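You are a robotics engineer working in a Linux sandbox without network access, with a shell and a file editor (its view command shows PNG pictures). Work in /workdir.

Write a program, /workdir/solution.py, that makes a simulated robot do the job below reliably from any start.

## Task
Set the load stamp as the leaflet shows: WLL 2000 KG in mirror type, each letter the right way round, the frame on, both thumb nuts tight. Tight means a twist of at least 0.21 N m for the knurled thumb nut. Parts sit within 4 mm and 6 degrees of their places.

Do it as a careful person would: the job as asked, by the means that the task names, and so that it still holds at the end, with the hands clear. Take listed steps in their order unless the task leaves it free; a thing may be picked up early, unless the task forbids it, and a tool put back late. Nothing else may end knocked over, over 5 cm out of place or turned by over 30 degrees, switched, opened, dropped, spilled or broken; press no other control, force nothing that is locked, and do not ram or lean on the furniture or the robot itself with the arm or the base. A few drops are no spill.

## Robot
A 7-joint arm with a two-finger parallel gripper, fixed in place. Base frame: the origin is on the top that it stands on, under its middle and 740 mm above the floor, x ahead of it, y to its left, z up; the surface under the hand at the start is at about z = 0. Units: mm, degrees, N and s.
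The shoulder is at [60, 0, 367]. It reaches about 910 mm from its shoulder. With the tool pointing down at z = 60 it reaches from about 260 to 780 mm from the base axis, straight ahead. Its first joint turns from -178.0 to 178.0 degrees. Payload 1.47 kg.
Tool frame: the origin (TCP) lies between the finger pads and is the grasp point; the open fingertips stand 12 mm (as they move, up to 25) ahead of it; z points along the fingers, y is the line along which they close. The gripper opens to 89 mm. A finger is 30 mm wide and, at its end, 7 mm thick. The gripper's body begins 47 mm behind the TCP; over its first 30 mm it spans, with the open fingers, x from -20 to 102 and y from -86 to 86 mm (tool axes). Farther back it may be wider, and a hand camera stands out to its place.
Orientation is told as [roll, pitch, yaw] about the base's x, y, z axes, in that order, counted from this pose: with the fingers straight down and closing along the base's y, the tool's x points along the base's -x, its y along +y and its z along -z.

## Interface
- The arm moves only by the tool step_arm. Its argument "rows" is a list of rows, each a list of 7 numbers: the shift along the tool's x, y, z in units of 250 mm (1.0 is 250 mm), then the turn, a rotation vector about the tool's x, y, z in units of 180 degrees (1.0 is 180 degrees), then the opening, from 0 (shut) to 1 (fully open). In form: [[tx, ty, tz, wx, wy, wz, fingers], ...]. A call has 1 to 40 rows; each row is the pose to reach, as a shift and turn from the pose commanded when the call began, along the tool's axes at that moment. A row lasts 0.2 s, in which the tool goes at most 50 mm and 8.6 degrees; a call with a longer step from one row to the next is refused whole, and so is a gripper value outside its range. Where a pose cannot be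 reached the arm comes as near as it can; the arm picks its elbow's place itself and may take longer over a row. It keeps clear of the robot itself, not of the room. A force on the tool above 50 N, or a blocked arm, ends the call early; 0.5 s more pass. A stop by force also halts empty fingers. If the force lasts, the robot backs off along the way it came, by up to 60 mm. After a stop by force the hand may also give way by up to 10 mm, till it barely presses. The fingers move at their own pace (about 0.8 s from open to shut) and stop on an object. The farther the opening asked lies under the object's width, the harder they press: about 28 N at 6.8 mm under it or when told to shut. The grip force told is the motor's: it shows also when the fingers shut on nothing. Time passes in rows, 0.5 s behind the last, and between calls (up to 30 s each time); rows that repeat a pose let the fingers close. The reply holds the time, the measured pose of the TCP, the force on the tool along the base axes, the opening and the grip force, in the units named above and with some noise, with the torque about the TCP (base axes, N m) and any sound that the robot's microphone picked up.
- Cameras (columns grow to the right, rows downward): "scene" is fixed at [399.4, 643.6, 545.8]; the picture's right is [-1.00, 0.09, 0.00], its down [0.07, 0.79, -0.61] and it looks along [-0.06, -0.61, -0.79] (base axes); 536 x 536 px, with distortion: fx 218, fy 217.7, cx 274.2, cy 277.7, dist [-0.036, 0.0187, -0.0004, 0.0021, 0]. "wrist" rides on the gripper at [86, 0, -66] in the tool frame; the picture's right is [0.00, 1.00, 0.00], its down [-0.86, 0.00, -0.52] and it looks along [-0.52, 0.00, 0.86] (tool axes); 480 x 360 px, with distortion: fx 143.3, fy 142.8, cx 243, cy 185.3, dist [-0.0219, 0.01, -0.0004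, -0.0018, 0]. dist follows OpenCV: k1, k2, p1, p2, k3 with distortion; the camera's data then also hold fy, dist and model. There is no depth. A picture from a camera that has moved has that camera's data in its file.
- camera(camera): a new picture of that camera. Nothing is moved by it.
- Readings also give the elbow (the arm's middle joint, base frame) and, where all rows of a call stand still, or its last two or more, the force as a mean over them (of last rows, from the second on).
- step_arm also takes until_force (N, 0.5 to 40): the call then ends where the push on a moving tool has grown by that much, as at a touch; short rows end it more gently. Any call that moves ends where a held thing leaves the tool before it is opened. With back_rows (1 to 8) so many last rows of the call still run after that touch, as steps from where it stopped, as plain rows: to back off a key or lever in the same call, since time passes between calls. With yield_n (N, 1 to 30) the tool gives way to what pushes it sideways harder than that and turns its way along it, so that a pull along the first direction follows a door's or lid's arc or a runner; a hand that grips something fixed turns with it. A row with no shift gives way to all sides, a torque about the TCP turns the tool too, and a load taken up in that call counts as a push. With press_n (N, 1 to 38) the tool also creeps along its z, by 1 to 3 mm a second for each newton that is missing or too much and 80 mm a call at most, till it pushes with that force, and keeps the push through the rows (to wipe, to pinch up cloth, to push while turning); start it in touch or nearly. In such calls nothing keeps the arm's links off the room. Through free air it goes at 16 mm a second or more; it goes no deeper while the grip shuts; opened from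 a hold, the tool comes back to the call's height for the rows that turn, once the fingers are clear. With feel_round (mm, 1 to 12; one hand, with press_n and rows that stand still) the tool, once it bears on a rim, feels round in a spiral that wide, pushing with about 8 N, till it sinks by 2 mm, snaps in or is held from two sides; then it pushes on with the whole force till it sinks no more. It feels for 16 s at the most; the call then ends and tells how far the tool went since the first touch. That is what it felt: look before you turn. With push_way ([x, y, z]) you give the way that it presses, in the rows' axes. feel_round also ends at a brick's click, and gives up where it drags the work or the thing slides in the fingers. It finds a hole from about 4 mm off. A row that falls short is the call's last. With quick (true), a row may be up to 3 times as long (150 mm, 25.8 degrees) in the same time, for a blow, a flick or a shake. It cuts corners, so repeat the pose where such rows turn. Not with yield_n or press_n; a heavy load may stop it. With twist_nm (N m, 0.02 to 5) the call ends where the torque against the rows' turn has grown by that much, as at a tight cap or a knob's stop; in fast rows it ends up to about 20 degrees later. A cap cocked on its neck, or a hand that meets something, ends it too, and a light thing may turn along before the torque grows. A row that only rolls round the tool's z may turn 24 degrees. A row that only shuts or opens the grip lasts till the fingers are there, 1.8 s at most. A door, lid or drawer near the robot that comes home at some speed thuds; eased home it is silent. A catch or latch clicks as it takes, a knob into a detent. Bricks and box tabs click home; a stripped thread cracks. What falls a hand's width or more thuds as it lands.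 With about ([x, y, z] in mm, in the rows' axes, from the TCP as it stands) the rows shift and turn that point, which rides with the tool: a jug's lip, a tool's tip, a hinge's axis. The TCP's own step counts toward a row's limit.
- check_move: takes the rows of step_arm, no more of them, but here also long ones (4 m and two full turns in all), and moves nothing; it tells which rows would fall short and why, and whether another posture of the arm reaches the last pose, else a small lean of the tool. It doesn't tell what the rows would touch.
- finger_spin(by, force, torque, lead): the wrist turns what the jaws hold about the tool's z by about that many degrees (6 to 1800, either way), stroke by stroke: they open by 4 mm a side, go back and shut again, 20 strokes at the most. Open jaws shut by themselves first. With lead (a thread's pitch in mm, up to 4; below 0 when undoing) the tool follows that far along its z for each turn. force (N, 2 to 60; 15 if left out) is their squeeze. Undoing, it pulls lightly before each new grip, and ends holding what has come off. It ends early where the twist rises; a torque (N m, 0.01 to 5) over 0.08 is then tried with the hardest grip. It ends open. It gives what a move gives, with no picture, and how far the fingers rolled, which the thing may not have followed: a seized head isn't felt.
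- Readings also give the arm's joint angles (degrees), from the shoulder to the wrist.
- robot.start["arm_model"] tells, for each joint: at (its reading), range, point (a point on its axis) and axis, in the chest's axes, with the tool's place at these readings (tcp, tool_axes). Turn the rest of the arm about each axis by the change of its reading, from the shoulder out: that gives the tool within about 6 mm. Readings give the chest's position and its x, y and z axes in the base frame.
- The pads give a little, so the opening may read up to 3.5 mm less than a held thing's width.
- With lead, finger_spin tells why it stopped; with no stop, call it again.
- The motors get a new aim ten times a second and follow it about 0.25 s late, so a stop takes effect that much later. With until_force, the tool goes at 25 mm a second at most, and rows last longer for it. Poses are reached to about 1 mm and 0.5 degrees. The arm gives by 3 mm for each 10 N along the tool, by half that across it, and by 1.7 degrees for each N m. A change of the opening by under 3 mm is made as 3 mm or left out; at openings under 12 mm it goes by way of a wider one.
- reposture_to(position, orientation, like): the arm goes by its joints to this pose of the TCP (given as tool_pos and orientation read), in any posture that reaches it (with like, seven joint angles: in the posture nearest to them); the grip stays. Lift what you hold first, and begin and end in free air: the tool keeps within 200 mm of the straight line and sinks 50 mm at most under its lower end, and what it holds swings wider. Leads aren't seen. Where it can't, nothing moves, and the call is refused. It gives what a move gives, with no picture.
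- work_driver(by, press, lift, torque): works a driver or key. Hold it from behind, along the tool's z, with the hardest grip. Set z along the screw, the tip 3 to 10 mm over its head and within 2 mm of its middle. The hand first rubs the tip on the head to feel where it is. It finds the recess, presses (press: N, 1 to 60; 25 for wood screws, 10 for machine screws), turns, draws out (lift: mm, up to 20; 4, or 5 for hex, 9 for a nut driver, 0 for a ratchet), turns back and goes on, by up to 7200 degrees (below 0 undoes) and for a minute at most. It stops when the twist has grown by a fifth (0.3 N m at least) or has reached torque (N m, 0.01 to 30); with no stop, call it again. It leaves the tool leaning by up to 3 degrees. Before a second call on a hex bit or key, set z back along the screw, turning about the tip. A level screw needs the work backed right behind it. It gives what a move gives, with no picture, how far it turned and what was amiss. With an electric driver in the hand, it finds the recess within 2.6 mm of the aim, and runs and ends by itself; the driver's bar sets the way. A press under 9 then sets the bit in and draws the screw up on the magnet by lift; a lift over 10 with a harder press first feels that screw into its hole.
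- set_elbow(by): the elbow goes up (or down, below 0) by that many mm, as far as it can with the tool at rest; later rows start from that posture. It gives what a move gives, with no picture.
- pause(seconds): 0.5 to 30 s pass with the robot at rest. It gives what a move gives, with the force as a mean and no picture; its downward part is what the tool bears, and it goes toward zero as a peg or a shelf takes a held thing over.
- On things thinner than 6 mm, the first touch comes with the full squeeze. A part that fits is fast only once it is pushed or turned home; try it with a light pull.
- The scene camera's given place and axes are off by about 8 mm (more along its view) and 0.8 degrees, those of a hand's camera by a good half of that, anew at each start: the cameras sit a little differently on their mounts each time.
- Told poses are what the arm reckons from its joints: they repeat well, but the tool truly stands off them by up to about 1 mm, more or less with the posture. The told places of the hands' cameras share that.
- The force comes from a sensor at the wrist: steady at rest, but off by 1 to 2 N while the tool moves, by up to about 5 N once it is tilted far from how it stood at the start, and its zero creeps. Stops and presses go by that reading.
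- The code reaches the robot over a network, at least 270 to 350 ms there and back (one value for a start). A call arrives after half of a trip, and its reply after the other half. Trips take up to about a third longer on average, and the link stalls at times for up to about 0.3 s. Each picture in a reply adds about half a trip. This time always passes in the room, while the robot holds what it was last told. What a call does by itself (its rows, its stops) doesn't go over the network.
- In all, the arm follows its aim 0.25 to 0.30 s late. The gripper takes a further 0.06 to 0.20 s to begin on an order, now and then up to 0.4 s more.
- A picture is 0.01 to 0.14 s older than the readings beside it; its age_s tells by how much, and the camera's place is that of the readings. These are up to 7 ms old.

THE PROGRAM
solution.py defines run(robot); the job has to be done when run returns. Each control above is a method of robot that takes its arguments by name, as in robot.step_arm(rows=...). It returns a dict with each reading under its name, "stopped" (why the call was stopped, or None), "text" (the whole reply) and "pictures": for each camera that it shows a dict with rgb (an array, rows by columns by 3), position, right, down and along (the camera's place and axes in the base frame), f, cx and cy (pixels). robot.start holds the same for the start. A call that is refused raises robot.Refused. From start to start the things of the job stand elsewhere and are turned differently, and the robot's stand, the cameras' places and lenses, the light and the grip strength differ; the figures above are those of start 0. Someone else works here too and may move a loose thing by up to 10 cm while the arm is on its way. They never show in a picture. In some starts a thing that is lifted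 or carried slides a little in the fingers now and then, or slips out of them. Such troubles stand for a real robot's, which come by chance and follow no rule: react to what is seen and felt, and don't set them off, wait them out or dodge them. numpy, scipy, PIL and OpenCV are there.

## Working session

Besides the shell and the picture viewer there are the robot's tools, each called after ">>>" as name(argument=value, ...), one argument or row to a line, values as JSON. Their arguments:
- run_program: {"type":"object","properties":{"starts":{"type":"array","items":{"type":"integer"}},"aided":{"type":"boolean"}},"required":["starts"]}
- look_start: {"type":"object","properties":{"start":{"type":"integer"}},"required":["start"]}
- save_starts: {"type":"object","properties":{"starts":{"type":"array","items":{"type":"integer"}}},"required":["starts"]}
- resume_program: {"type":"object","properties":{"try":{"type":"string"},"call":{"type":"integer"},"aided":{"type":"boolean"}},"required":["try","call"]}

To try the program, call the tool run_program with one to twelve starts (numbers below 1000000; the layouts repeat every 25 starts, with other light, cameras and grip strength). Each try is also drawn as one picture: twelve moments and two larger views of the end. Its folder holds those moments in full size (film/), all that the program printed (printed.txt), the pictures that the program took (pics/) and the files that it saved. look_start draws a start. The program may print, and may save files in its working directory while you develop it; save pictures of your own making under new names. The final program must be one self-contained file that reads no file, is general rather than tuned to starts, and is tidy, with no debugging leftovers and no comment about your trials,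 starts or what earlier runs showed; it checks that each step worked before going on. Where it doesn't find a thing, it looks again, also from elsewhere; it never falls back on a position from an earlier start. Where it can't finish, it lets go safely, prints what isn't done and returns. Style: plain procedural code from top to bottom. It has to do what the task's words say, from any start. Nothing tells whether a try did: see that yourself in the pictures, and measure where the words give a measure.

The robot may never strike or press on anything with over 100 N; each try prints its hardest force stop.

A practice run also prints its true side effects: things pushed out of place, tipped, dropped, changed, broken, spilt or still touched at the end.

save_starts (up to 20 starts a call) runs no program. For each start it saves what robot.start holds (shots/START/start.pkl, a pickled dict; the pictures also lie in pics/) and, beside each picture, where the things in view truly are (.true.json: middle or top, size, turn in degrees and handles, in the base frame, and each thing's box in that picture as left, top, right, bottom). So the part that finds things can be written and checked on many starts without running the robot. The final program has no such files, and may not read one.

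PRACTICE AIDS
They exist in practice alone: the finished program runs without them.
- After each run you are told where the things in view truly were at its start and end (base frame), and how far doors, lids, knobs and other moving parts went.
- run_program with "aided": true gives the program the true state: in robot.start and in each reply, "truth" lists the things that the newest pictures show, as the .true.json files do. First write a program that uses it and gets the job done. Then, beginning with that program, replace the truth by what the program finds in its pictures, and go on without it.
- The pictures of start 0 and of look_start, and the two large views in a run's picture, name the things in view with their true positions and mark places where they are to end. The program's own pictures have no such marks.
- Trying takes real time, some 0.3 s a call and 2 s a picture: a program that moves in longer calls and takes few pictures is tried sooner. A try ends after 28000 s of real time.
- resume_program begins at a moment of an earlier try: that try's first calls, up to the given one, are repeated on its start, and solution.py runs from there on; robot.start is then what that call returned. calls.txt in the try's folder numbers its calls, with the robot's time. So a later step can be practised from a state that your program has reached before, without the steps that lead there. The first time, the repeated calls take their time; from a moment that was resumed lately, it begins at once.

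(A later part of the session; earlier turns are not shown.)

```bash
cd /workdir && ls -la . src dev tmp | head -120 && wc -l src/*.py
```

```text
.:
total 72
drwxr-xr-x 10 agent agent  4096 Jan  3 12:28 .
drwxr-xr-x 22 root  root   4096 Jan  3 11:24 ..
drwxr-xr-x  2 agent agent  4096 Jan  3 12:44 __pycache__
-rwxr-xr-x  1 agent agent   113 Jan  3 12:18 build.sh
drwxr-xr-x  2 agent agent  4096 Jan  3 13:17 dev
drwxr-xr-x  2 agent agent  4096 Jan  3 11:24 pics
drwxr-xr-x 28 agent agent  4096 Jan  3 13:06 runs
drwxr-xr-x 27 agent agent  4096 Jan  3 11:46 shots
-rw-r--r--  1 agent agent 23393 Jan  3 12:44 solution.py
drwxr-xr-x  2 agent agent  4096 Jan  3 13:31 src
drwxr-xr-x  3 agent agent  4096 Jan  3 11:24 start0
drwxr-xr-x  2 agent agent  4096 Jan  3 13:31 tmp

dev:
total 40
drwxr-xr-x  2 agent agent 4096 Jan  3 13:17 .
drwxr-xr-x 10 agent agent 4096 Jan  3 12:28 ..
-rw-r--r--  1 agent agent 1275 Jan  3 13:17 aid.py
-rw-r--r--  1 agent agent 3277 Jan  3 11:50 base.py
-rw-r--r--  1 agent agent 1189 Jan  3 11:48 cam.py
-rw-r--r--  1 agent agent 2475 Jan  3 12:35 collect.py
-rw-r--r--  1 agent agent 3854 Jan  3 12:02 dims1.py
-rw-r--r--  1 agent agent 1654 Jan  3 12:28 e1.py
-rw-r--r--  1 agent agent 3131 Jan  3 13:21 off.py
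-rw-r--r--  1 agent agent  240 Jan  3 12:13 truth.py

src:
total 64
drwxr-xr-x  2 agent agent 4096 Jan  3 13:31 .
drwxr-xr-x 10 agent agent 4096 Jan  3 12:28 ..
-rw-r--r--  1 agent agent 7567 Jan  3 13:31 10_head.py
-rw-r--r--  1 agent agent 9522 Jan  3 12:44 20_arm.py
-rw-r--r--  1 agent agent 2937 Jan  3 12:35 30_look.py
-rw-r--r--  1 agent agent 3474 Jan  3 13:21 40_large.py
-rw-r--r--  1 agent agent 7776 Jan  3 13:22 45_edges.py
-rw-r--r--  1 agent agent 8855 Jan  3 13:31 50_small.py
-rw-r--r--  1 agent agent 7403 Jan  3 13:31 60_plan.py

tmp:
total 13460
drwxr-xr-x  2 agent agent    4096 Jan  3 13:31 .
drwxr-xr-x 10 agent agent    4096 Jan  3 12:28 ..
-rw-r--r--  1 agent agent   14330 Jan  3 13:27 Ra.pkl
-rw-r--r--  1 agent agent   11453 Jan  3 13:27 Rb.pkl
-rw-r--r--  1 agent agent  539133 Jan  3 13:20 a.png
-rw-r--r--  1 agent agent 1498700 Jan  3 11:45 b.png
-rw-r--r--  1 agent agent    1444 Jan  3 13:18 cal102.pkl
-rw-r--r--  1 agent agent    1444 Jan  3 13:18 cal104.pkl
-rw-r--r--  1 agent agent    1444 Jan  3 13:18 cal105.pkl
-rw-r--r--  1 agent agent    1444 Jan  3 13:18 cal106.pkl
-rw-r--r--  1 agent agent    1444 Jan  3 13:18 cal107.pkl
-rw-r--r--  1 agent agent    1444 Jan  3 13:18 cal109.pkl
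-rw-r--r--  1 agent agent    1444 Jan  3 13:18 cal110.pkl
-rw-r--r--  1 agent agent    1444 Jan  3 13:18 cal111.pkl
-rw-r--r--  1 agent agent    1444 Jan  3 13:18 cal113.pkl
-rw-r--r--  1 agent agent    1444 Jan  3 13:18 cal115.pkl
-rw-r--r--  1 agent agent    1444 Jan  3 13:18 cal117.pkl
-rw-r--r--  1 agent agent    1444 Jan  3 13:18 cal120.pkl
-rw-r--r--  1 agent agent    1444 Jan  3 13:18 cal121.pkl
-rw-r--r--  1 agent agent    1444 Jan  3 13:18 cal122.pkl
-rw-r--r--  1 agent agent    1444 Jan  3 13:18 cal123.pkl
-rw-r--r--  1 agent agent    1444 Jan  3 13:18 cal124.pkl
-rw-r--r--  1 agent agent    1444 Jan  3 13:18 cal16.pkl
-rw-r--r--  1 agent agent 1440128 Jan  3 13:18 g_0.npy
-rw-r--r--  1 agent agent 1440128 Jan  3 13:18 g_2.npy
-rw-r--r--  1 agent agent 1440128 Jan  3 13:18 g_4.npy
-rw-r--r--  1 agent agent 1440128 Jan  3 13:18 g_KG.npy
-rw-r--r--  1 agent agent 1440128 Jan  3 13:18 g_L.npy
-rw-r--r--  1 agent agent 1440128 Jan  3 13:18 g_T.npy
-rw-r--r--  1 agent agent 1440128 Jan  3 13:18 g_W.npy
-rw-r--r--  1 agent agent 1440128 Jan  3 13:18 g_blank.npy
-rw-r--r--  1 agent agent     800 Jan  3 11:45 lay.py
-rw-r--r--  1 agent agent   35414 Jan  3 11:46 lay.txt
-rw-r--r--  1 agent agent     497 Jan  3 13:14 m1.py
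-rw-r--r--  1 agent agent    1622 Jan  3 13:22 m10.py
-rw-r--r--  1 agent agent    1141 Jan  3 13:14 m2.py
-rw-r--r--  1 agent agent     967 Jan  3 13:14 m3.py
-rw-r--r--  1 agent agent     463 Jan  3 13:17 m4.py
-rw-r--r--  1 agent agent    1144 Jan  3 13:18 m5.py
-rw-r--r--  1 agent agent    1677 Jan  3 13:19 m6.py
-rw-r--r--  1 agent agent    1950 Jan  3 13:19 m7.py
-rw-r--r--  1 agent agent    1235 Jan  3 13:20 m8.py
-rw-r--r--  1 agent agent     837 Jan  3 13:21 m9.py
-rw-r--r--  1 agent agent    3689 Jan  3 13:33 oa.txt
-rw-r--r--  1 agent agent    4030 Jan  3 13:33 ob.txt
-rw-r--r--  1 agent agent    1810 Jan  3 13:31 p1.py
-rw-r--r--  1 agent agent     950 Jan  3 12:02 v.py
-rw-r--r--  1 agent agent     312 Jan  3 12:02 x21.npy
  195 src/10_head.py
  194 src/20_arm.py
   63 src/30_look.py
   61 src/40_large.py
  134 src/45_edges.py
  154 src/50_small.py
  130 src/60_plan.py
  931 total
```

```bash
cd /workdir && cat src/10_head.py src/20_arm.py
```

```text
"""Sets the load stamp: WLL 2000 KG in mirror type, the frame on, both thumb nuts tight.

Units are mm, degrees and N. A pose is a 4 x 4 matrix in the base frame. A thing is a dict with its
kind and its pose. The holder's x runs along its pocket towards the W and its y along its handle.
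A block's x runs along the line, its y towards the letter's head and its z from foot to face.
"""
import functools
import itertools
from types import SimpleNamespace

import cv2
import numpy as np
from scipy.ndimage import gaussian_filter1d
from scipy.optimize import least_squares
from scipy.spatial.transform import Rotation

X, Y, Z = np.eye(3)

# The line, in the order in which the leaflet sets it, and the sizes of the parts.
LINE = ["W", "L", "L", "blank", "2", "0", "0", "0", "KG"]
WIDTH = {"W": 26, "L": 16, "blank": 12, "2": 18, "0": 19, "KG": 32, "4": 20, "T": 22}
FLANGE, FLANGE_TOP, BODY, BODY_TOP, FACE, BLANK_TOP = 30, 7, 22, 28.5, 30.5, 22
HOLDER_TOP, POCKET_FLOOR, POCKET_END, STUD_AT, STUD_TOP = 22.3, 15, 89, 129, 44
FRAME_WIDTH, FRAME_THICK, REST_TOP = 46, 5, 21
NUT_WIDTH, NUT_HEIGHT, NUT_PITCH = 28, 13, 1.25
BOARD_TOP = 9

# The hand: its opening, and how far the fingertips stand ahead of the TCP at each opening.
WIDE = 88.8
TIP_AHEAD = ([0, 12, 22, 30, 46, 55, 70, WIDE], [25.0, 25.4, 25.2, 25.0, 23.6, 22.1, 18.5, 12.5])
DOWN = np.diag([-1.0, 1.0, -1.0, 1.0])

arm = SimpleNamespace()
world = SimpleNamespace()


class Trouble(Exception):
    """A step did not work out."""


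# ---------------------------------------------------------------- geometry

def shift(*v):
    pose = np.eye(4)
    pose[:3, 3] = np.hstack(v)
    return pose


def turn(axis, degrees):
    pose = np.eye(4)
    pose[:3, :3] = Rotation.from_rotvec(np.asarray(axis, float) * degrees, degrees=True).as_matrix()
    return pose


def flat(x, y, yaw, z=0.0):
    return shift(x, y, z) @ turn(Z, yaw)


def inv(pose):
    return np.linalg.inv(pose)


def at(pose):
    return pose[..., :3, 3]


def apply(pose, points):
    return np.asarray(points, float) @ np.swapaxes(pose[..., :3, :3], -1, -2) + pose[..., None, :3, 3]


def rotvec(pose):
    return Rotation.from_matrix(pose[..., :3, :3]).as_rotvec(degrees=True)


def yaw_of(pose):
    return np.degrees(np.arctan2(pose[1, 0], pose[0, 0]))


def lean_of(pose, up=Z):
    """Angle between the pose's z and the given direction."""
    return np.degrees(np.arccos(np.clip(pose[..., :3, 2] @ up, -1, 1)))


def length(v):
    return np.linalg.norm(v, axis=-1)


def unit(v):
    return v / np.maximum(length(v)[..., None], 1e-9)


def tip(opening):
    return np.interp(opening, *TIP_AHEAD)


# ---------------------------------------------------------------- what takes up room

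def spans(*limits):
    """Boxes from rows of (x0, x1, y0, y1, z0, z1): their poses and half sizes."""
    limits = np.array(limits, float).reshape(-1, 3, 2)
    return np.array([shift(middle) for middle in limits.mean(2)]), np.ptp(limits, axis=2) / 2


def joined(*sets):
    return np.concatenate([s[0] for s in sets], -3), np.concatenate([s[1] for s in sets])


def moved(pose, boxes):
    return pose[..., None, :, :] @ boxes[0], boxes[1]


def top_of(kind):
    return {"blank": BLANK_TOP, "nut": NUT_HEIGHT}.get(kind, FACE)


@functools.lru_cache(None)
def shape(kind):
    """The boxes that a thing fills, in its own frame."""
    if kind in WIDTH:
        w = WIDTH[kind] / 2
        return spans((-w, w, -BODY / 2, BODY / 2, FLANGE_TOP, top_of(kind)),
                     (-w, w, -FLANGE / 2, FLANGE / 2, 0, FLANGE_TOP))
    if kind == "nut":
        core = spans((-13, 13, -13, 13, 0, NUT_HEIGHT))
        return joined(*[moved(turn(Z, a), (core[0], core[1] * [1.06, 0.45, 1])) for a in (0, 45, 90, 135)])
    if kind == "leaflet":
        sheet = moved(shift(0, -96, 0) @ turn(X, -25), spans((-212, 212, -3, 3, 0, 297)))
        return joined(sheet, spans((-212, 212, -30, 98, 0, 130), (-212, 212, 0, 70, 130, 210)))
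    return spans(*{
        "holder": [(-150, 150, -28, 28, 0, HOLDER_TOP), (-5, 5, 28, 56, 5, 16), (-11, 11, 54, 126, 0, 22),
                   (-133, -125, -4, 4, 0, STUD_TOP), (125, 133, -4, 4, 0, STUD_TOP)],
        "frame": [(-146, 146, -FRAME_WIDTH / 2, FRAME_WIDTH / 2, 0, FRAME_THICK)],
        "rest": [(-135, 135, -30, 30, 0, 7), (-116, -100, -30, 30, 0, REST_TOP), (100, 116, -30, 30, 0, REST_TOP)],
        "board": [(-85, 85, -120, 120, 0, BOARD_TOP), (-85, 85, 111, 120, 0, 21)],
        "unknown": [(-20, 20, -20, 20, 0, 40)],
        "table": [(-2000, 2000, -2000, 2000, -500, 0)],
        "stand": [(-139, 139, -122, 222, 70, 101), (-112, 112, -46, 46, 0, 70), (-46, 46, -112, 112, 0, 70),
                  (-92, 92, -92, 92, 0, 70), (-160, -60, 115, 215, 100, 1200), (-5, 125, -65, 65, 100, 420)],
    }[kind])


def fingers(opening):
    y, z = opening / 2, tip(opening)
    return spans((-15.5, 15.5, y, y + 8, z - 6, z), (-15.5, 15.5, -y - 8, -y, z - 6, z),
                 (-16, 16, y, y + 13, z - 40, z - 6), (-16, 16, -y - 13, -y, z - 40, z - 6))


def palm(opening):
    """The hand behind the fingers: links, body, camera, bracket and wrist."""
    y, z = opening / 2, tip(opening)
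    return spans((-18, 18, -y - 22, y + 22, -60, z - 38), (-18, 18, -50 - 0.82 * y, 50 + 0.82 * y, -100, -47),
                 (-30, 30, -52, 52, -140, -47), (66, 108, -18, 18, -92, -52), (30, 80, -8, 8, -125, -70),
                 (-42, 42, -52, 52, -290, -140))


def known(*kinds):
    return [thing for thing in world.things if thing["kind"] in kinds]


def obstacles(without=(), floor=None):
    """The boxes of everything known. The table counts as high as anything on it that may be unseen."""
    things = [t for t in world.things if not any(t is other for other in without)]
    table = moved(shift(0, 0, world.unseen if floor is None else floor), shape("table"))
    return joined(table, shape("stand"), *[moved(t["pose"], shape(t["kind"])) for t in things])


def clearance(boxes, others, enough=30.0):
    """For each set of boxes, its least gap to the other boxes, by separating axes."""
    poses, halves = boxes[0].reshape(-1, len(boxes[1]), 4, 4), boxes[1]
    middles = np.einsum("bji,nabj->nabi", others[0][:, :3, :3], at(poses)[:, :, None] - at(others[0]))
    rough = length(np.maximum(abs(middles) - others[1], 0)) - length(halves)[:, None]
    n, a, b = np.nonzero(rough < enough)
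    if not len(n):
        return np.full(len(poses), enough)
    own = np.swapaxes(others[0][b, :3, :3], 1, 2) @ poses[n, a, :3, :3]
    edges = np.swapaxes(own, 1, 2)
    crossed = np.cross(np.eye(3)[None, :, None], edges[:, None]).reshape(-1, 9, 3)
    axes = np.concatenate([np.broadcast_to(np.eye(3), edges.shape), edges, unit(crossed)], 1)
    gaps = (abs(axes @ middles[n, a, b, :, None]) - abs(axes) @ others[1][b, :, None]
            - abs(axes @ own) @ halves[a, :, None])[..., 0]
    gaps[:, 6:][length(crossed) < 1e-4] = -np.inf
    least = np.full(len(poses), enough)
    np.minimum.at(least, n, gaps.max(1))
    return least


def hidden(points, eyes, boxes):
    """Whether the boxes stand between each point and the eye that looks at it."""
    back, half = inv(boxes[0]), boxes[1][:, None] - 0.1
    starts = apply(back, np.reshape(points, (-1, 3)))
    ways = apply(back, np.broadcast_to(eyes, np.shape(points)).reshape(-1, 3)) - starts + 1e-9
    one, other = (-half - starts) / ways, (half - starts) / ways
    enter, leave = np.minimum(one, other).max(2), np.maximum(one, other).min(2)
    return (np.maximum(enter, 0) < np.minimum(leave, 1)).any(0).reshape(np.shape(points)[:-1])

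# ---------------------------------------------------------------- the arm's joints

def learn_arm(robot):
    start, model = robot.start, robot.start["arm_model"]
    chest = shift(start["chest position"])
    chest[:3, :3] = np.transpose(start["chest axes"])
    arm.robot, arm.held, arm.opening = robot, None, WIDE
    arm.zero, arm.limits = np.array(model["at"]), np.array(model["range"])
    arm.axes = unit(np.array(model["axis"]) @ chest[:3, :3].T)
    arm.points = apply(chest, model["point"])
    arm.tool = chest @ shift(model["tcp"])
    arm.tool[:3, :3] = Rotation.from_matrix(chest[:3, :3] @ np.transpose(model["tool_axes"])).as_matrix()
    note(start, True)


def forward(joints):
    """For rows of joint angles: the tool's poses, the joints' axes and points on them."""
    angles = np.radians(joints - arm.zero)[..., None, None]
    rot, pos = np.tile(np.eye(3), (len(joints), 1, 1)), np.zeros((len(joints), 3))
    axes, points = [], []
    for j in range(7):
        cross = np.cross(np.eye(3), arm.axes[j])
        axes.append(rot @ arm.axes[j])
        points.append(rot @ arm.points[j] + pos)
        rot = rot @ (np.eye(3) + np.sin(angles[:, j]) * cross + (1 - np.cos(angles[:, j])) * (cross @ cross))
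        pos = points[-1] - rot @ arm.points[j]
    poses = np.tile(np.eye(4), (len(joints), 1, 1))
    poses[:, :3, :3], poses[:, :3, 3] = rot, pos
    return poses @ arm.tool, np.stack(axes, 1), np.stack(points, 1)


def solve_joints(goals, joints, rounds=30, settle=0.0):
    """Works rows of joint angles towards the goals; also tells which rows got there."""
    low, high = arm.limits[:, 0] + 7, arm.limits[:, 1] - 7
    low[3] = 36
    joints = np.clip(joints, low, high)
    for k in range(rounds + 1):
        poses, axes, points = forward(joints)
        miss = np.hstack([(at(goals) - at(poses)) / 300, np.radians(rotvec(goals @ inv(poses)))])
        if k == rounds:
            return joints, length(miss) < 0.002
        jac = np.concatenate([np.cross(axes, at(poses)[:, None] - points) / 300, axes], 2)
        wish = -np.radians(joints) * [0, 0, 1, 0, 0.1, 0, 0.1] * (settle if k < rounds - 8 else 0)
        miss = miss * np.minimum(1, 0.5 / (length(miss)[:, None] + 1e-9)) - np.einsum("nj,njk->nk", wish, jac)
        jac = jac * np.where((joints <= low) | (joints >= high), 0.2, 1)[..., None]
        step = np.linalg.solve(np.swapaxes(jac, 1, 2) @ jac + 2e-4 * np.eye(6), miss[..., None])
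        step = (jac @ step)[..., 0] + wish
        joints = np.clip(joints + np.degrees(np.clip(step, -0.5, 0.5)), low, high)


def limb(start, way, reach, radius):
    side = unit(np.cross(way, [0.02, 0.01, 1]))
    poses = np.tile(np.eye(4), (len(start), 1, 1, 1))
    poses[:, 0, :3] = np.stack([side, np.cross(way, side), way, start + way * reach / 2], 2)
    return poses, np.array([[radius, radius, reach / 2]])


def arm_room(joints, others):
    """How far the wrist, forearm and elbow keep from the other boxes in each posture."""
    _, axes, points = forward(joints)
    forearm = limb(points[:, 4] + 42 * axes[:, 4], -axes[:, 4], 380, 50)
    elbow = limb(points[:, 3] - 90 * axes[:, 3], axes[:, 3], 180, 70)
    return clearance(joined(forearm, elbow), others)


def postures(goals, others):
    """The easiest clear posture for each tool pose, and its awkwardness (infinite if there is none)."""
    goals = np.array(goals).reshape(-1, 4, 4)
    if not len(goals):
        return np.zeros((0, 7)), np.zeros(0)
    wrists = at(goals) - 200 * goals[:, :3, 2] - arm.points[0]
    seeds = np.array([[0, 20, 0, 120, 0, 30, 0], [-40, 30, 50, 130, -60, 40, 0], [40, 30, -50, 130, 60, 40, 0],
                      [0, 20, 0, 140, 0, -40, 0], [0, 30, 0, 130, 100, 50, 0], [0, 30, 0, 130, -100, 50, 0]], float)
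    joints = np.repeat(seeds[None], len(goals), 0)
    joints[..., 0] += np.degrees(np.arctan2(wrists[:, 1], wrists[:, 0]))[:, None]
    joints, goals = joints.reshape(-1, 7), np.repeat(goals, len(seeds), 0)
    rest = inv(forward(joints)[0]) @ goals
    joints[:, 6] = np.degrees(np.arctan2(rest[:, 1, 0] - rest[:, 0, 1], rest[:, 0, 0] + rest[:, 1, 1]))
    joints, good = solve_joints(goals, joints, settle=0.2)
    cost = (joints / [1e3, 1e3, 50, 1e3, 90, 1e3, 250]) ** 2
    cost = cost.sum(1) + np.clip(2 - abs(joints[..., None] - arm.limits).min((1, 2)) / 10, 0, 2)
    cost += np.clip(3 - joints[:, 3] / 20, 0, 2)
    good[good] = arm_room(joints[good], others) > 8
    cost = np.where(good, cost, np.inf).reshape(-1, len(seeds))
    return joints.reshape(-1, len(seeds), 7)[np.arange(len(cost)), cost.argmin(1)], cost.min(1)


# ---------------------------------------------------------------- moving

def note(reply, anew=False):
    """Takes in the readings of a reply, and keeps the pose that is commanded in step with them."""
    arm.reply = reply
    arm.joints = np.array(reply["joint angles"], float)
    arm.pose = shift(reply["tool_pos"])
    arm.pose[:3, :3] = Rotation.from_euler("xyz", reply["orientation"], degrees=True).as_matrix()
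    arm.pose = arm.pose @ DOWN
    arm.force = np.array(reply.get("mean force", reply["wrist_force"]), float)
    if anew:
        arm.aim = arm.pose.copy()
    return reply


def rows_to(poses, pace, spin=8.0):
    """Rows that lead through the poses in steps of at most pace mm and spin degrees."""
    rows, last = [], arm.aim
    for pose in poses:
        way, swing = at(pose) - at(last), rotvec(pose @ inv(last))
        count = int(max(1, np.ceil(length(way) / pace), np.ceil(length(swing) / spin)))
        for part in np.arange(1, count + 1) / count:
            step = turn(swing, part) @ last
            step[:3, 3] = at(last) + part * way
            step = inv(arm.aim) @ step
            rows.append([*(at(step) / 250).tolist(), *(rotvec(step) / 180).tolist(), arm.opening / WIDE])
        last = pose
    return rows


def move(*poses, pace=30.0, spin=8.0, rest=0, **how):
    """Moves the tool in straight lines through the poses; tells whether it was stopped on the way."""
    rows = rows_to(poses, pace, spin)
    if len(rows) + rest > 40:
        rows = rows_to(poses, pace * len(rows) / (39 - rest - len(poses)), 8.0)
    reply = arm.robot.step_arm(rows=rows + rows[-1:] * rest, **how)
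    arm.aim = poses[-1].copy()
    note(reply, bool(reply["stopped"]) or "press_n" in how)
    return bool(reply["stopped"])


def grip(opening):
    arm.opening = float(np.clip(opening, 0, WIDE))
    move(arm.aim, rest=2)
    return arm.reply["opening"]


def load_boxes():
    """The hand and what it holds, in the tool's frame."""
    width = arm.reply["opening"]
    boxes = joined(fingers(width), palm(width))
    return joined(boxes, moved(inv(arm.hold), shape(arm.held["kind"]))) if arm.held else boxes


def way_is_clear(stations, others):
    """Whether the joints can run straight through these postures with room to spare."""
    joints = np.vstack([np.linspace(a, b, int(abs(b - a).max() / 2.5) + 2) for a, b in zip(stations, stations[1:])])
    poses = forward(joints)[0]
    room = np.minimum(clearance(moved(poses, load_boxes()), others), arm_room(joints, others))
    from_ends = np.minimum(abs(joints - joints[0]).max(1) / 2 + room[0], abs(joints - joints[-1]).max(1) / 2 + room[-1])
    return bool((room >= np.minimum(22, from_ends - 3)).all())


def hops(first, last):
    """Splits a run of the joints into pieces along which the tool keeps near a straight line."""
    path = at(forward(np.linspace(first, last, 9))[0])
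    bulge = length(path - np.linspace(path[0], path[-1], 9)).max()
    if bulge < 130 and path[:, 2].min() > min(path[0, 2], path[-1, 2]) - 30 and abs(last - first).max() < 170:
        return [last]
    return hops(first, (first + last) / 2) + hops((first + last) / 2, last)


def way_to(joints):
    """The postures along the lowest clear way to the given one; None if there is no such way."""
    others = obstacles([arm.held])
    for tuck, rise in itertools.product((0, 0.35, 0.7, 1), (0, 40, 100, 180, 280)):
        ends = np.array([arm.joints, joints])
        if rise:
            ends = solve_joints(shift(0, 0, rise) @ forward(ends)[0], ends, 12)[0]
        tucked = ends + tuck * ([0, -15, 0, 115, 0, 80, 0] - ends) * [0, 1, 1, 1, 1, 1, 0]
        stations = [arm.joints, ends[0], tucked[0], tucked[1], ends[1], joints]
        stations = [a for a, b in zip(stations, stations[1:]) if abs(a - b).max() > 0.01] + [joints]
        if len(stations) == 1 or way_is_clear(stations, others):
            return [stop for a, b in zip(stations, stations[1:]) for stop in hops(a, b)] or [joints]
    return None


def travel(goal, joints=None):
    """Takes the tool through free air to a pose."""
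    if joints is None:
        (joints,), (cost,) = postures(goal, obstacles([arm.held]))
        if cost == np.inf:
            raise Trouble("a pose is out of reach")
    stops = way_to(joints)
    if not stops:
        raise Trouble("no clear way leads to a pose")
    for stop in stops:
        pose = goal if stop is stops[-1] else forward(stop[None])[0][0]
        angles = Rotation.from_matrix((pose @ DOWN)[:3, :3]).as_euler("xyz", degrees=True)
        try:
            reply = arm.robot.reposture_to(position=at(pose).tolist(), orientation=angles.tolist(), like=stop.tolist())
        except arm.robot.Refused as refusal:
            raise Trouble(f"the arm refuses a posture ({refusal})")
        note(reply, True)
        if reply["stopped"] or length(at(arm.pose) - at(pose)) > 8:
            raise Trouble(f"a move ended early ({reply['stopped']})")
```

```bash
cd /workdir && cat src/30_look.py src/40_large.py src/45_edges.py
```

```text
# ---------------------------------------------------------------- taking pictures

def view_of(shot):
    """A picture with its lens and the camera's pose as the robot tells it."""
    told = shift(shot["position"])
    told[:3, :3] = Rotation.from_matrix(np.transpose([shot["right"], shot["down"], shot["along"]])).as_matrix()
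    lens = np.array([shot["f"], shot["fy"], shot["cx"], shot["cy"], *shot["dist"]])
    return SimpleNamespace(told=told, lens=lens, rgb=np.asarray(shot["rgb"], np.float32))


def eye_of(view):
    return at(view.told @ world.mount)


def project(view, points):
    """The pixels of the points, and which of them lie in the picture and clear of the hand."""
    camera = view.told @ world.mount
    x, y, z = np.moveaxis((points - at(camera)) @ camera[:3, :3], -1, 0)
    fx, fy, cx, cy, k1, k2, p1, p2, k3 = view.lens
    x, y = x / np.maximum(z, 1), y / np.maximum(z, 1)
    r = np.minimum(x * x + y * y, 6)
    bend = 1 + r * (k1 + r * (k2 + r * k3))
    u = cx + fx * (x * bend + 2 * p1 * x * y + p2 * (r + 2 * x * x))
    v = cy + fy * (y * bend + 2 * p2 * x * y + p1 * (r + 2 * y * y))
    seen = (z > 1) & (u > 3) & (u < view.rgb.shape[1] - 4) & (v > 3)
    return np.stack([u, v], -1), seen & ((y < 0.07) | ((y < 0.45) & (abs(x) < view.gap)))


def sample(image, pixels):
    grid = np.float32(pixels).reshape(-1, pixels.shape[-2], 2)
    values = cv2.remap(image, grid, None, cv2.INTER_LINEAR, borderMode=cv2.BORDER_REPLICATE)
    return values.reshape(pixels.shape[:-1] + image.shape[2:])


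def snap():
    view = view_of(arm.robot.camera(camera="wrist")["pictures"]["wrist"])
    view.gap = (arm.reply["opening"] / 2 - 12) / 110
    return view


def look(point, eye, yaws=range(0, 360, 30)):
    """A picture of the point from the eye or from as near to it as the hand can get; None if it can't."""
    point, eye, others = np.array(point, float), np.array(eye, float), obstacles([arm.held])
    across = unit(np.cross(eye - arm.points[0], Z))
    poses, costs = [], []
    for far, lean, yaw in itertools.product((1, 1.25, 1.6), (0, 20, 40, -20), yaws):
        camera = turn(across, lean) @ turn(Z, yaw) @ DOWN @ world.lens_in_hand
        camera[:3, 3] = point + far * (eye - point)
        x, y, z = apply(inv(camera), [point])[0]
        if abs(x) < 1.1 * z and -0.95 * z < y < -0.1 * z:
            poses.append(camera @ inv(world.lens_in_hand))
            costs.append(6 * (far - 1) + abs(lean) / 30 + (x / z) ** 2 + 4 * (y / z + 0.5) ** 2)
    poses, costs = np.reshape(poses, (-1, 4, 4)), np.array(costs)
    clear = clearance(moved(poses, load_boxes()), others) > 10
    joints, awkward = postures(poses[clear], others)
    costs = costs[clear] + awkward + length(joints - arm.joints) / 150
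    for best in np.argsort(costs)[:3]:
        if costs[best] < np.inf and way_to(joints[best]):
            travel(poses[clear][best], joints[best])
            return snap()
    return None


# ---------------------------------------------------------------- finding the large things

# Colours as log(green / red) and log(blue / red), counted from the colour of the table.
COLOURS = {"wood": (0, 0), "grey": (0.12, 0.37), "green": (0.56, 0.55), "red": (-0.38, -0.34), "paper": (0.12, 0.22)}
TOP_COLOUR = {"frame": "green", "holder": "grey", "board": "grey"}

# What each large thing shows from above: patches (colour, weight, x0, x1, y0, y1), later ones on top.
PATCHES = {
    "frame": [("green", -1, -165, 165, -40, 40), ("green", 1.5, -146, 146, -23, 23), ("green", -1, -90, 90, -12, 12)],
    "holder": [("grey", -1, -165, 165, -45, 45), ("grey", 1, -149, 149, -27, 27), ("red", 6, -8, 8, 60, 122)],
    "board": [("grey", -1, -103, 103, -138, 130), ("grey", 0.4, -85, 85, -120, 111)],
    "leaflet": [("paper", -1, -235, 235, -121, -76), ("paper", 1, -210, 210, -96, -70)],
}


def chroma(rgb):
    logs = np.log(rgb + 4)
    return logs[..., 1:] - logs[..., :1]


def mosaic(views, middle, half, cell, cue=lambda rgb: rgb):
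    """The views, or a cue in them, laid onto a level plane: its points, their values and which were seen."""
    ticks = np.arange(-half, half + cell / 2, cell, dtype=float)
    points = middle + np.dstack([*np.meshgrid(ticks, ticks), np.zeros((len(ticks),) * 2)])
    tall = joined(shape("stand"), *[moved(leaflet["pose"], shape("leaflet")) for leaflet in known("leaflet")])
    total, weights = 0, 1e-12
    for view in views:
        pixels, seen = project(view, points)
        blocked = np.uint8(hidden(points[::4, ::4], eye_of(view), tall))
        seen &= cv2.resize(cv2.dilate(blocked, None), seen.shape) == 0
        weight = seen * (abs(unit(points - eye_of(view))[..., 2]) ** 3 * 300 / eye_of(view)[2]) ** 3
        total, weights = total + np.atleast_3d(sample(cue(view.rgb), pixels)) * weight[..., None], weights + weight
    return points, np.float32(total / weights[..., None]), weights > 1e-3


def likeness(rgb, colour):
    """How nearly each pixel has the colour, from 0 (like the table or unlike) to 1."""
    tint, wanted = chroma(rgb) - world.wood, np.array(COLOURS[colour])
    part = np.clip(tint @ wanted / (wanted @ wanted), 0, 1.5)
    return np.clip(2 * part - 0.5, 0, 1) * np.clip(2 - length(tint - part[..., None] * wanted) / 0.09, 0, 1)


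def match_patches(kind, views, around, half, height, yaws=range(0, 360, 3), cell=4):
    """The pose at which the thing's patches fit the views best, and the share of a perfect fit."""
    points, rgb, seen = mosaic(views, np.array([*around[:2], height]), half + 260, cell)
    maps = {colour: np.float32(likeness(rgb, colour) * seen) for colour, *_ in PATCHES[kind]}
    ticks = np.arange(-260, 261, cell)
    best = (-np.inf, None)
    for yaw in yaws:
        x, y = np.moveaxis(np.dstack(np.meshgrid(ticks, ticks)) @ turn(Z, yaw)[:2, :2], -1, 0)
        kernels = {colour: np.zeros(x.shape, np.float32) for colour in maps}
        for colour, weight, x0, x1, y0, y1 in PATCHES[kind]:
            kernels[colour][(x > x0) & (x < x1) & (y > y0) & (y < y1)] = weight
        fit = sum(cv2.matchTemplate(maps[colour], kernels[colour], cv2.TM_CCORR) for colour in maps)
        share = fit.max() / sum(kernel.clip(0).sum() for kernel in kernels.values())
        if share > best[0]:
            place = points[tuple(np.add(np.unravel_index(fit.argmax(), fit.shape), len(ticks) // 2))]
            best = (share, flat(*place[:2], yaw))
    return best[1], best[0]


# ---------------------------------------------------------------- fitting edges

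# The outlines of the raised letters, as they look on the blocks.
GLYPHS = {
    "W": [[(-11.2, 9.1), (-5.2, -9), (-4.2, -9), (0, 2.6), (4.2, -9), (5.2, -9), (11.2, 9.1), (8, 9.1), (4.7, -0.8),
           (1.2, 9.1), (-1.2, 9.1), (-4.7, -0.8), (-8, 9.1)]],
    "L": [[(6.1, 9.2), (2, 9.2), (2, -5.5), (-6.1, -5.5), (-6.1, -9.1), (6.1, -9.1)]],
    "2": [[(6.4, 7.2), (0.6, 9.2), (-3.6, 7.6), (-5.7, 3.9), (-5.2, 0.9), (-0.7, -5.3), (-7, -5.3), (-7, -9.1),
           (7.2, -9.1), (0.8, -1.4), (-1.4, 2.3), (-0.9, 4.4), (1.6, 5.4), (6.4, 2.7)]],
    "0": [[(0, 9.2), (-3.8, 8), (-6.5, 4.9), (-7.7, 0), (-6.5, -4.9), (-3.8, -8), (0, -9.2), (3.8, -8), (6.5, -4.9),
           (7.7, 0), (6.5, 4.9), (3.8, 8)],
          [(0, 5.4), (2.3, 4), (3, 0), (2.3, -4), (0, -5.4), (-2.3, -4), (-3, 0), (-2.3, 4)]],
    "KG": [[(14.2, 9), (10.9, 9), (10.9, 2.8), (5.9, 9), (1.8, 9), (8.2, 0.3), (0.3, -9), (4.6, -9), (10.9, -2.1),
            (10.9, -9), (14.2, -9)],
           [(-8.8, 9.2), (-13.9, 7.5), (-13.9, 3.9), (-8.9, 5.6), (-5.6, 4.8), (-3.4, 2.2), (-3.4, -2.4), (-6.2, -5.2),
            (-10.8, -5.3), (-10.8, -2.8), (-8, -2.8), (-8, 0.5), (-14.2, 0.5), (-14.2, -7.4), (-8.2, -9.2), (-3.8, -7.9),
            (-1.2, -5), (0.1, 0), (-1.2, 4.9), (-3.8, 7.8)]],
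    "4": [[(-6, 9.3), (-6, 0), (-8.4, 0), (-8.4, -3.6), (-6, -3.6), (-6, -9.3), (-1.1, -9.3), (-1.1, -3.6), (8.3, -3.6),
           (8.3, -1.6), (-3.4, 9.3)], [(-1.1, 2.6), (1.4, 0), (-1.1, 0)]],
    "T": [[(-9.2, 9.3), (-9.2, 5.6), (-2.2, 5.6), (-2.2, -9.2), (2.2, -9.2), (2.2, 5.6), (9.2, 5.6), (9.2, 9.3)]],
}


def oblong(half_x, half_y, z):
    return [(-half_x, -half_y, z), (half_x, -half_y, z), (half_x, half_y, z), (-half_x, half_y, z), (-half_x, -half_y, z)]


def circle(x, radius, z):
    return [(x + radius * np.cos(a), radius * np.sin(a), z) for a in np.linspace(0, 2 * np.pi, 17)]


def dotted(lines, spacing):
    """Evenly spread points along the lines, and for each the stretch of line that it stands for."""
    points, ways = [], []
    for line in lines:
        for a, b in zip(np.array(line[:-1], float), np.array(line[1:], float)):
            count = max(1, round(length(b - a) / spacing))
            points += [a + (b - a) * (k + 0.5) / count for k in range(count)]
            ways += [(b - a) / count] * count
    return np.array(points), np.array(ways)


@functools.lru_cache(None)
def outline(kind):
    """The edges of a thing. Those round a coloured top face run anticlockwise."""
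    if kind == "frame":
        holes = [circle(x, 4.45, FRAME_THICK)[::-1] for x in (-STUD_AT, STUD_AT)]
        return dotted([oblong(146, FRAME_WIDTH / 2, FRAME_THICK), oblong(89.75, 11.85, FRAME_THICK)[::-1], *holes], 5)
    if kind == "holder":
        return dotted([oblong(149.2, 27, HOLDER_TOP)], 5)
    if kind == "board":
        return dotted([[(-85, 105, BOARD_TOP), (-85, -120, BOARD_TOP), (85, -120, BOARD_TOP), (85, 105, BOARD_TOP)]], 6)

    if kind == "nut":
        return dotted([circle(0, 14, NUT_HEIGHT), circle(0, 4, NUT_HEIGHT), circle(0, 14, 0)], 3)
    w, top = WIDTH[kind] / 2, min(top_of(kind), BODY_TOP)
    side = np.array([(-FLANGE / 2, 0), (FLANGE / 2, 0), (FLANGE / 2, FLANGE_TOP), (BODY / 2, FLANGE_TOP), (BODY / 2, top),
                     (-BODY / 2, top), (-BODY / 2, FLANGE_TOP), (-FLANGE / 2, FLANGE_TOP), (-FLANGE / 2, 0)])
    lines = [[(x, y, z) for y, z in [*side, ]] for x in (-w, w)] + [[(-w, y, z), (w, y, z)] for y, z in side[:-1]]
    lines += [[(x, -BODY / 2, FLANGE_TOP), (x, BODY / 2, FLANGE_TOP)] for x in (-w, w)]
    letters = [[(x, y, FACE) for x, y in [*ring, ring[0]]] for ring in GLYPHS.get(kind, [])]
    return dotted(lines + letters, 3)


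@functools.lru_cache(None)
def solid(kind):
    """The boxes by which a block or nut hides its own edges."""
    if kind == "nut":
        return shape(kind)
    w, top = WIDTH[kind] / 2, min(top_of(kind), BODY_TOP)
    return spans((-w, w, -BODY / 2, BODY / 2, 0, top), (-w, w, -FLANGE / 2, FLANGE / 2, 0, FLANGE_TOP))


def find_edges(view, thing, reach, others):
    """Seeks the thing's edges within reach pixels: which were found, their pixels and their normals."""
    points, ways = outline(thing["kind"])
    points, ways = apply(thing["pose"], points), unit(ways) @ thing["pose"][:3, :3].T
    colour, sight = TOP_COLOUR.get(thing["kind"]), eye_of(view) - points
    pixels, seen = project(view, points)
    own = others if colour else joined(others, moved(thing["pose"], solid(thing["kind"])))
    seen &= ~hidden(points, eye_of(view), own) & (length(sight) < 400) & (unit(sight)[:, 2] > 0.4)
    if colour and reach < 4:
        seen &= (np.cross(ways, thing["pose"][:3, 2]) * sight).sum(1) < 0
    if not seen.any():
        return np.zeros(0, int), pixels[:0], pixels[:0]
    which, pixels = np.flatnonzero(seen), pixels[seen]
    along = unit(project(view, points[seen] + 0.2 * ways[seen])[0] - pixels)
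    normals, steps = along[:, ::-1] * [1, -1], np.arange(-reach - 3, reach + 3.1, 0.25)
    across = pixels[:, None] + steps[:, None] * normals[:, None]
    profile = np.mean([sample(view.rgb, across + k * along[:, None]) for k in (-1, 0, 1)], 0)
    if colour and reach >= 4:
        slope = 4 * gaussian_filter1d(chroma(profile) @ unit(np.array(COLOURS[colour])), 4, axis=1, order=1)
    else:
        slope = 4 * gaussian_filter1d(profile, 3, axis=1, order=1) / (gaussian_filter1d(profile, 12, axis=1) + 10)
        slope = length(slope - 0.6 * slope.mean(2, keepdims=True))
    peaks = (slope >= np.roll(slope, 1, 1)) & (slope > np.roll(slope, -1, 1)) & (abs(steps) <= reach)
    best, rows = (slope * peaks * np.exp(-0.5 * (steps / reach) ** 2)).argmax(1), np.arange(len(which))
    before, top, after = (slope[rows, best + k] for k in (-1, 0, 1))
    offset = steps[best] + 0.125 * (before - after) / np.minimum(before - 2 * top + after, -1e-9)
    good = peaks[rows, best] & (top > 0.025)
    return which[good], (pixels + offset[:, None] * normals)[good], normals[good]


def nudged(pose, change, axes):
    """The pose, shifted along and turned about the given axes through its own origin."""
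    pivot = shift(at(pose)) @ axes
    return pivot @ shift(change[:3]) @ turn(change[3:], 1) @ inv(pivot) @ pose


def fit_edges(things, views, reaches, give=(9, 9, 0, 0, 0, 5), axes=np.eye(4), calibrate=False):
    """Moves the things, and the camera's mount if asked, onto their edges; tells how many edges agree."""
    models = [outline(thing["kind"])[0] for thing in things]
    gives = np.array([*[give] * len(things), np.multiply([8, 8, 12, 1, 1, 1], calibrate)], float)
    for reach in reaches:
        others, poses, mount = obstacles(things, 0), [thing["pose"] for thing in things], world.mount
        found = [(view, k, *find_edges(view, thing, reach, others)) for view in views for k, thing in enumerate(things)]

        def misses(amounts):
            changes = np.zeros(gives.shape)
            changes[gives > 0] = amounts * gives[gives > 0]
            world.mount = mount @ nudged(np.eye(4), changes[-1], np.eye(4))
            for thing, pose, change in zip(things, poses, changes):
                thing["pose"] = nudged(pose, change, axes)
            points = [apply(thing["pose"], model) for thing, model in zip(things, models)]
            return np.hstack([*[((project(view, points[k][which])[0] - pixels) * normals).sum(1)
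                                for view, k, which, pixels, normals in found], 0.5 * amounts])

        free = int((gives > 0).sum())
        result = least_squares(misses, np.zeros(free), loss="cauchy", f_scale=max(0.35, reach / 6), max_nfev=15)
        left = misses(result.x)[:-free]
    world.left=left
    return int((abs(left) < 0.7).sum())
```

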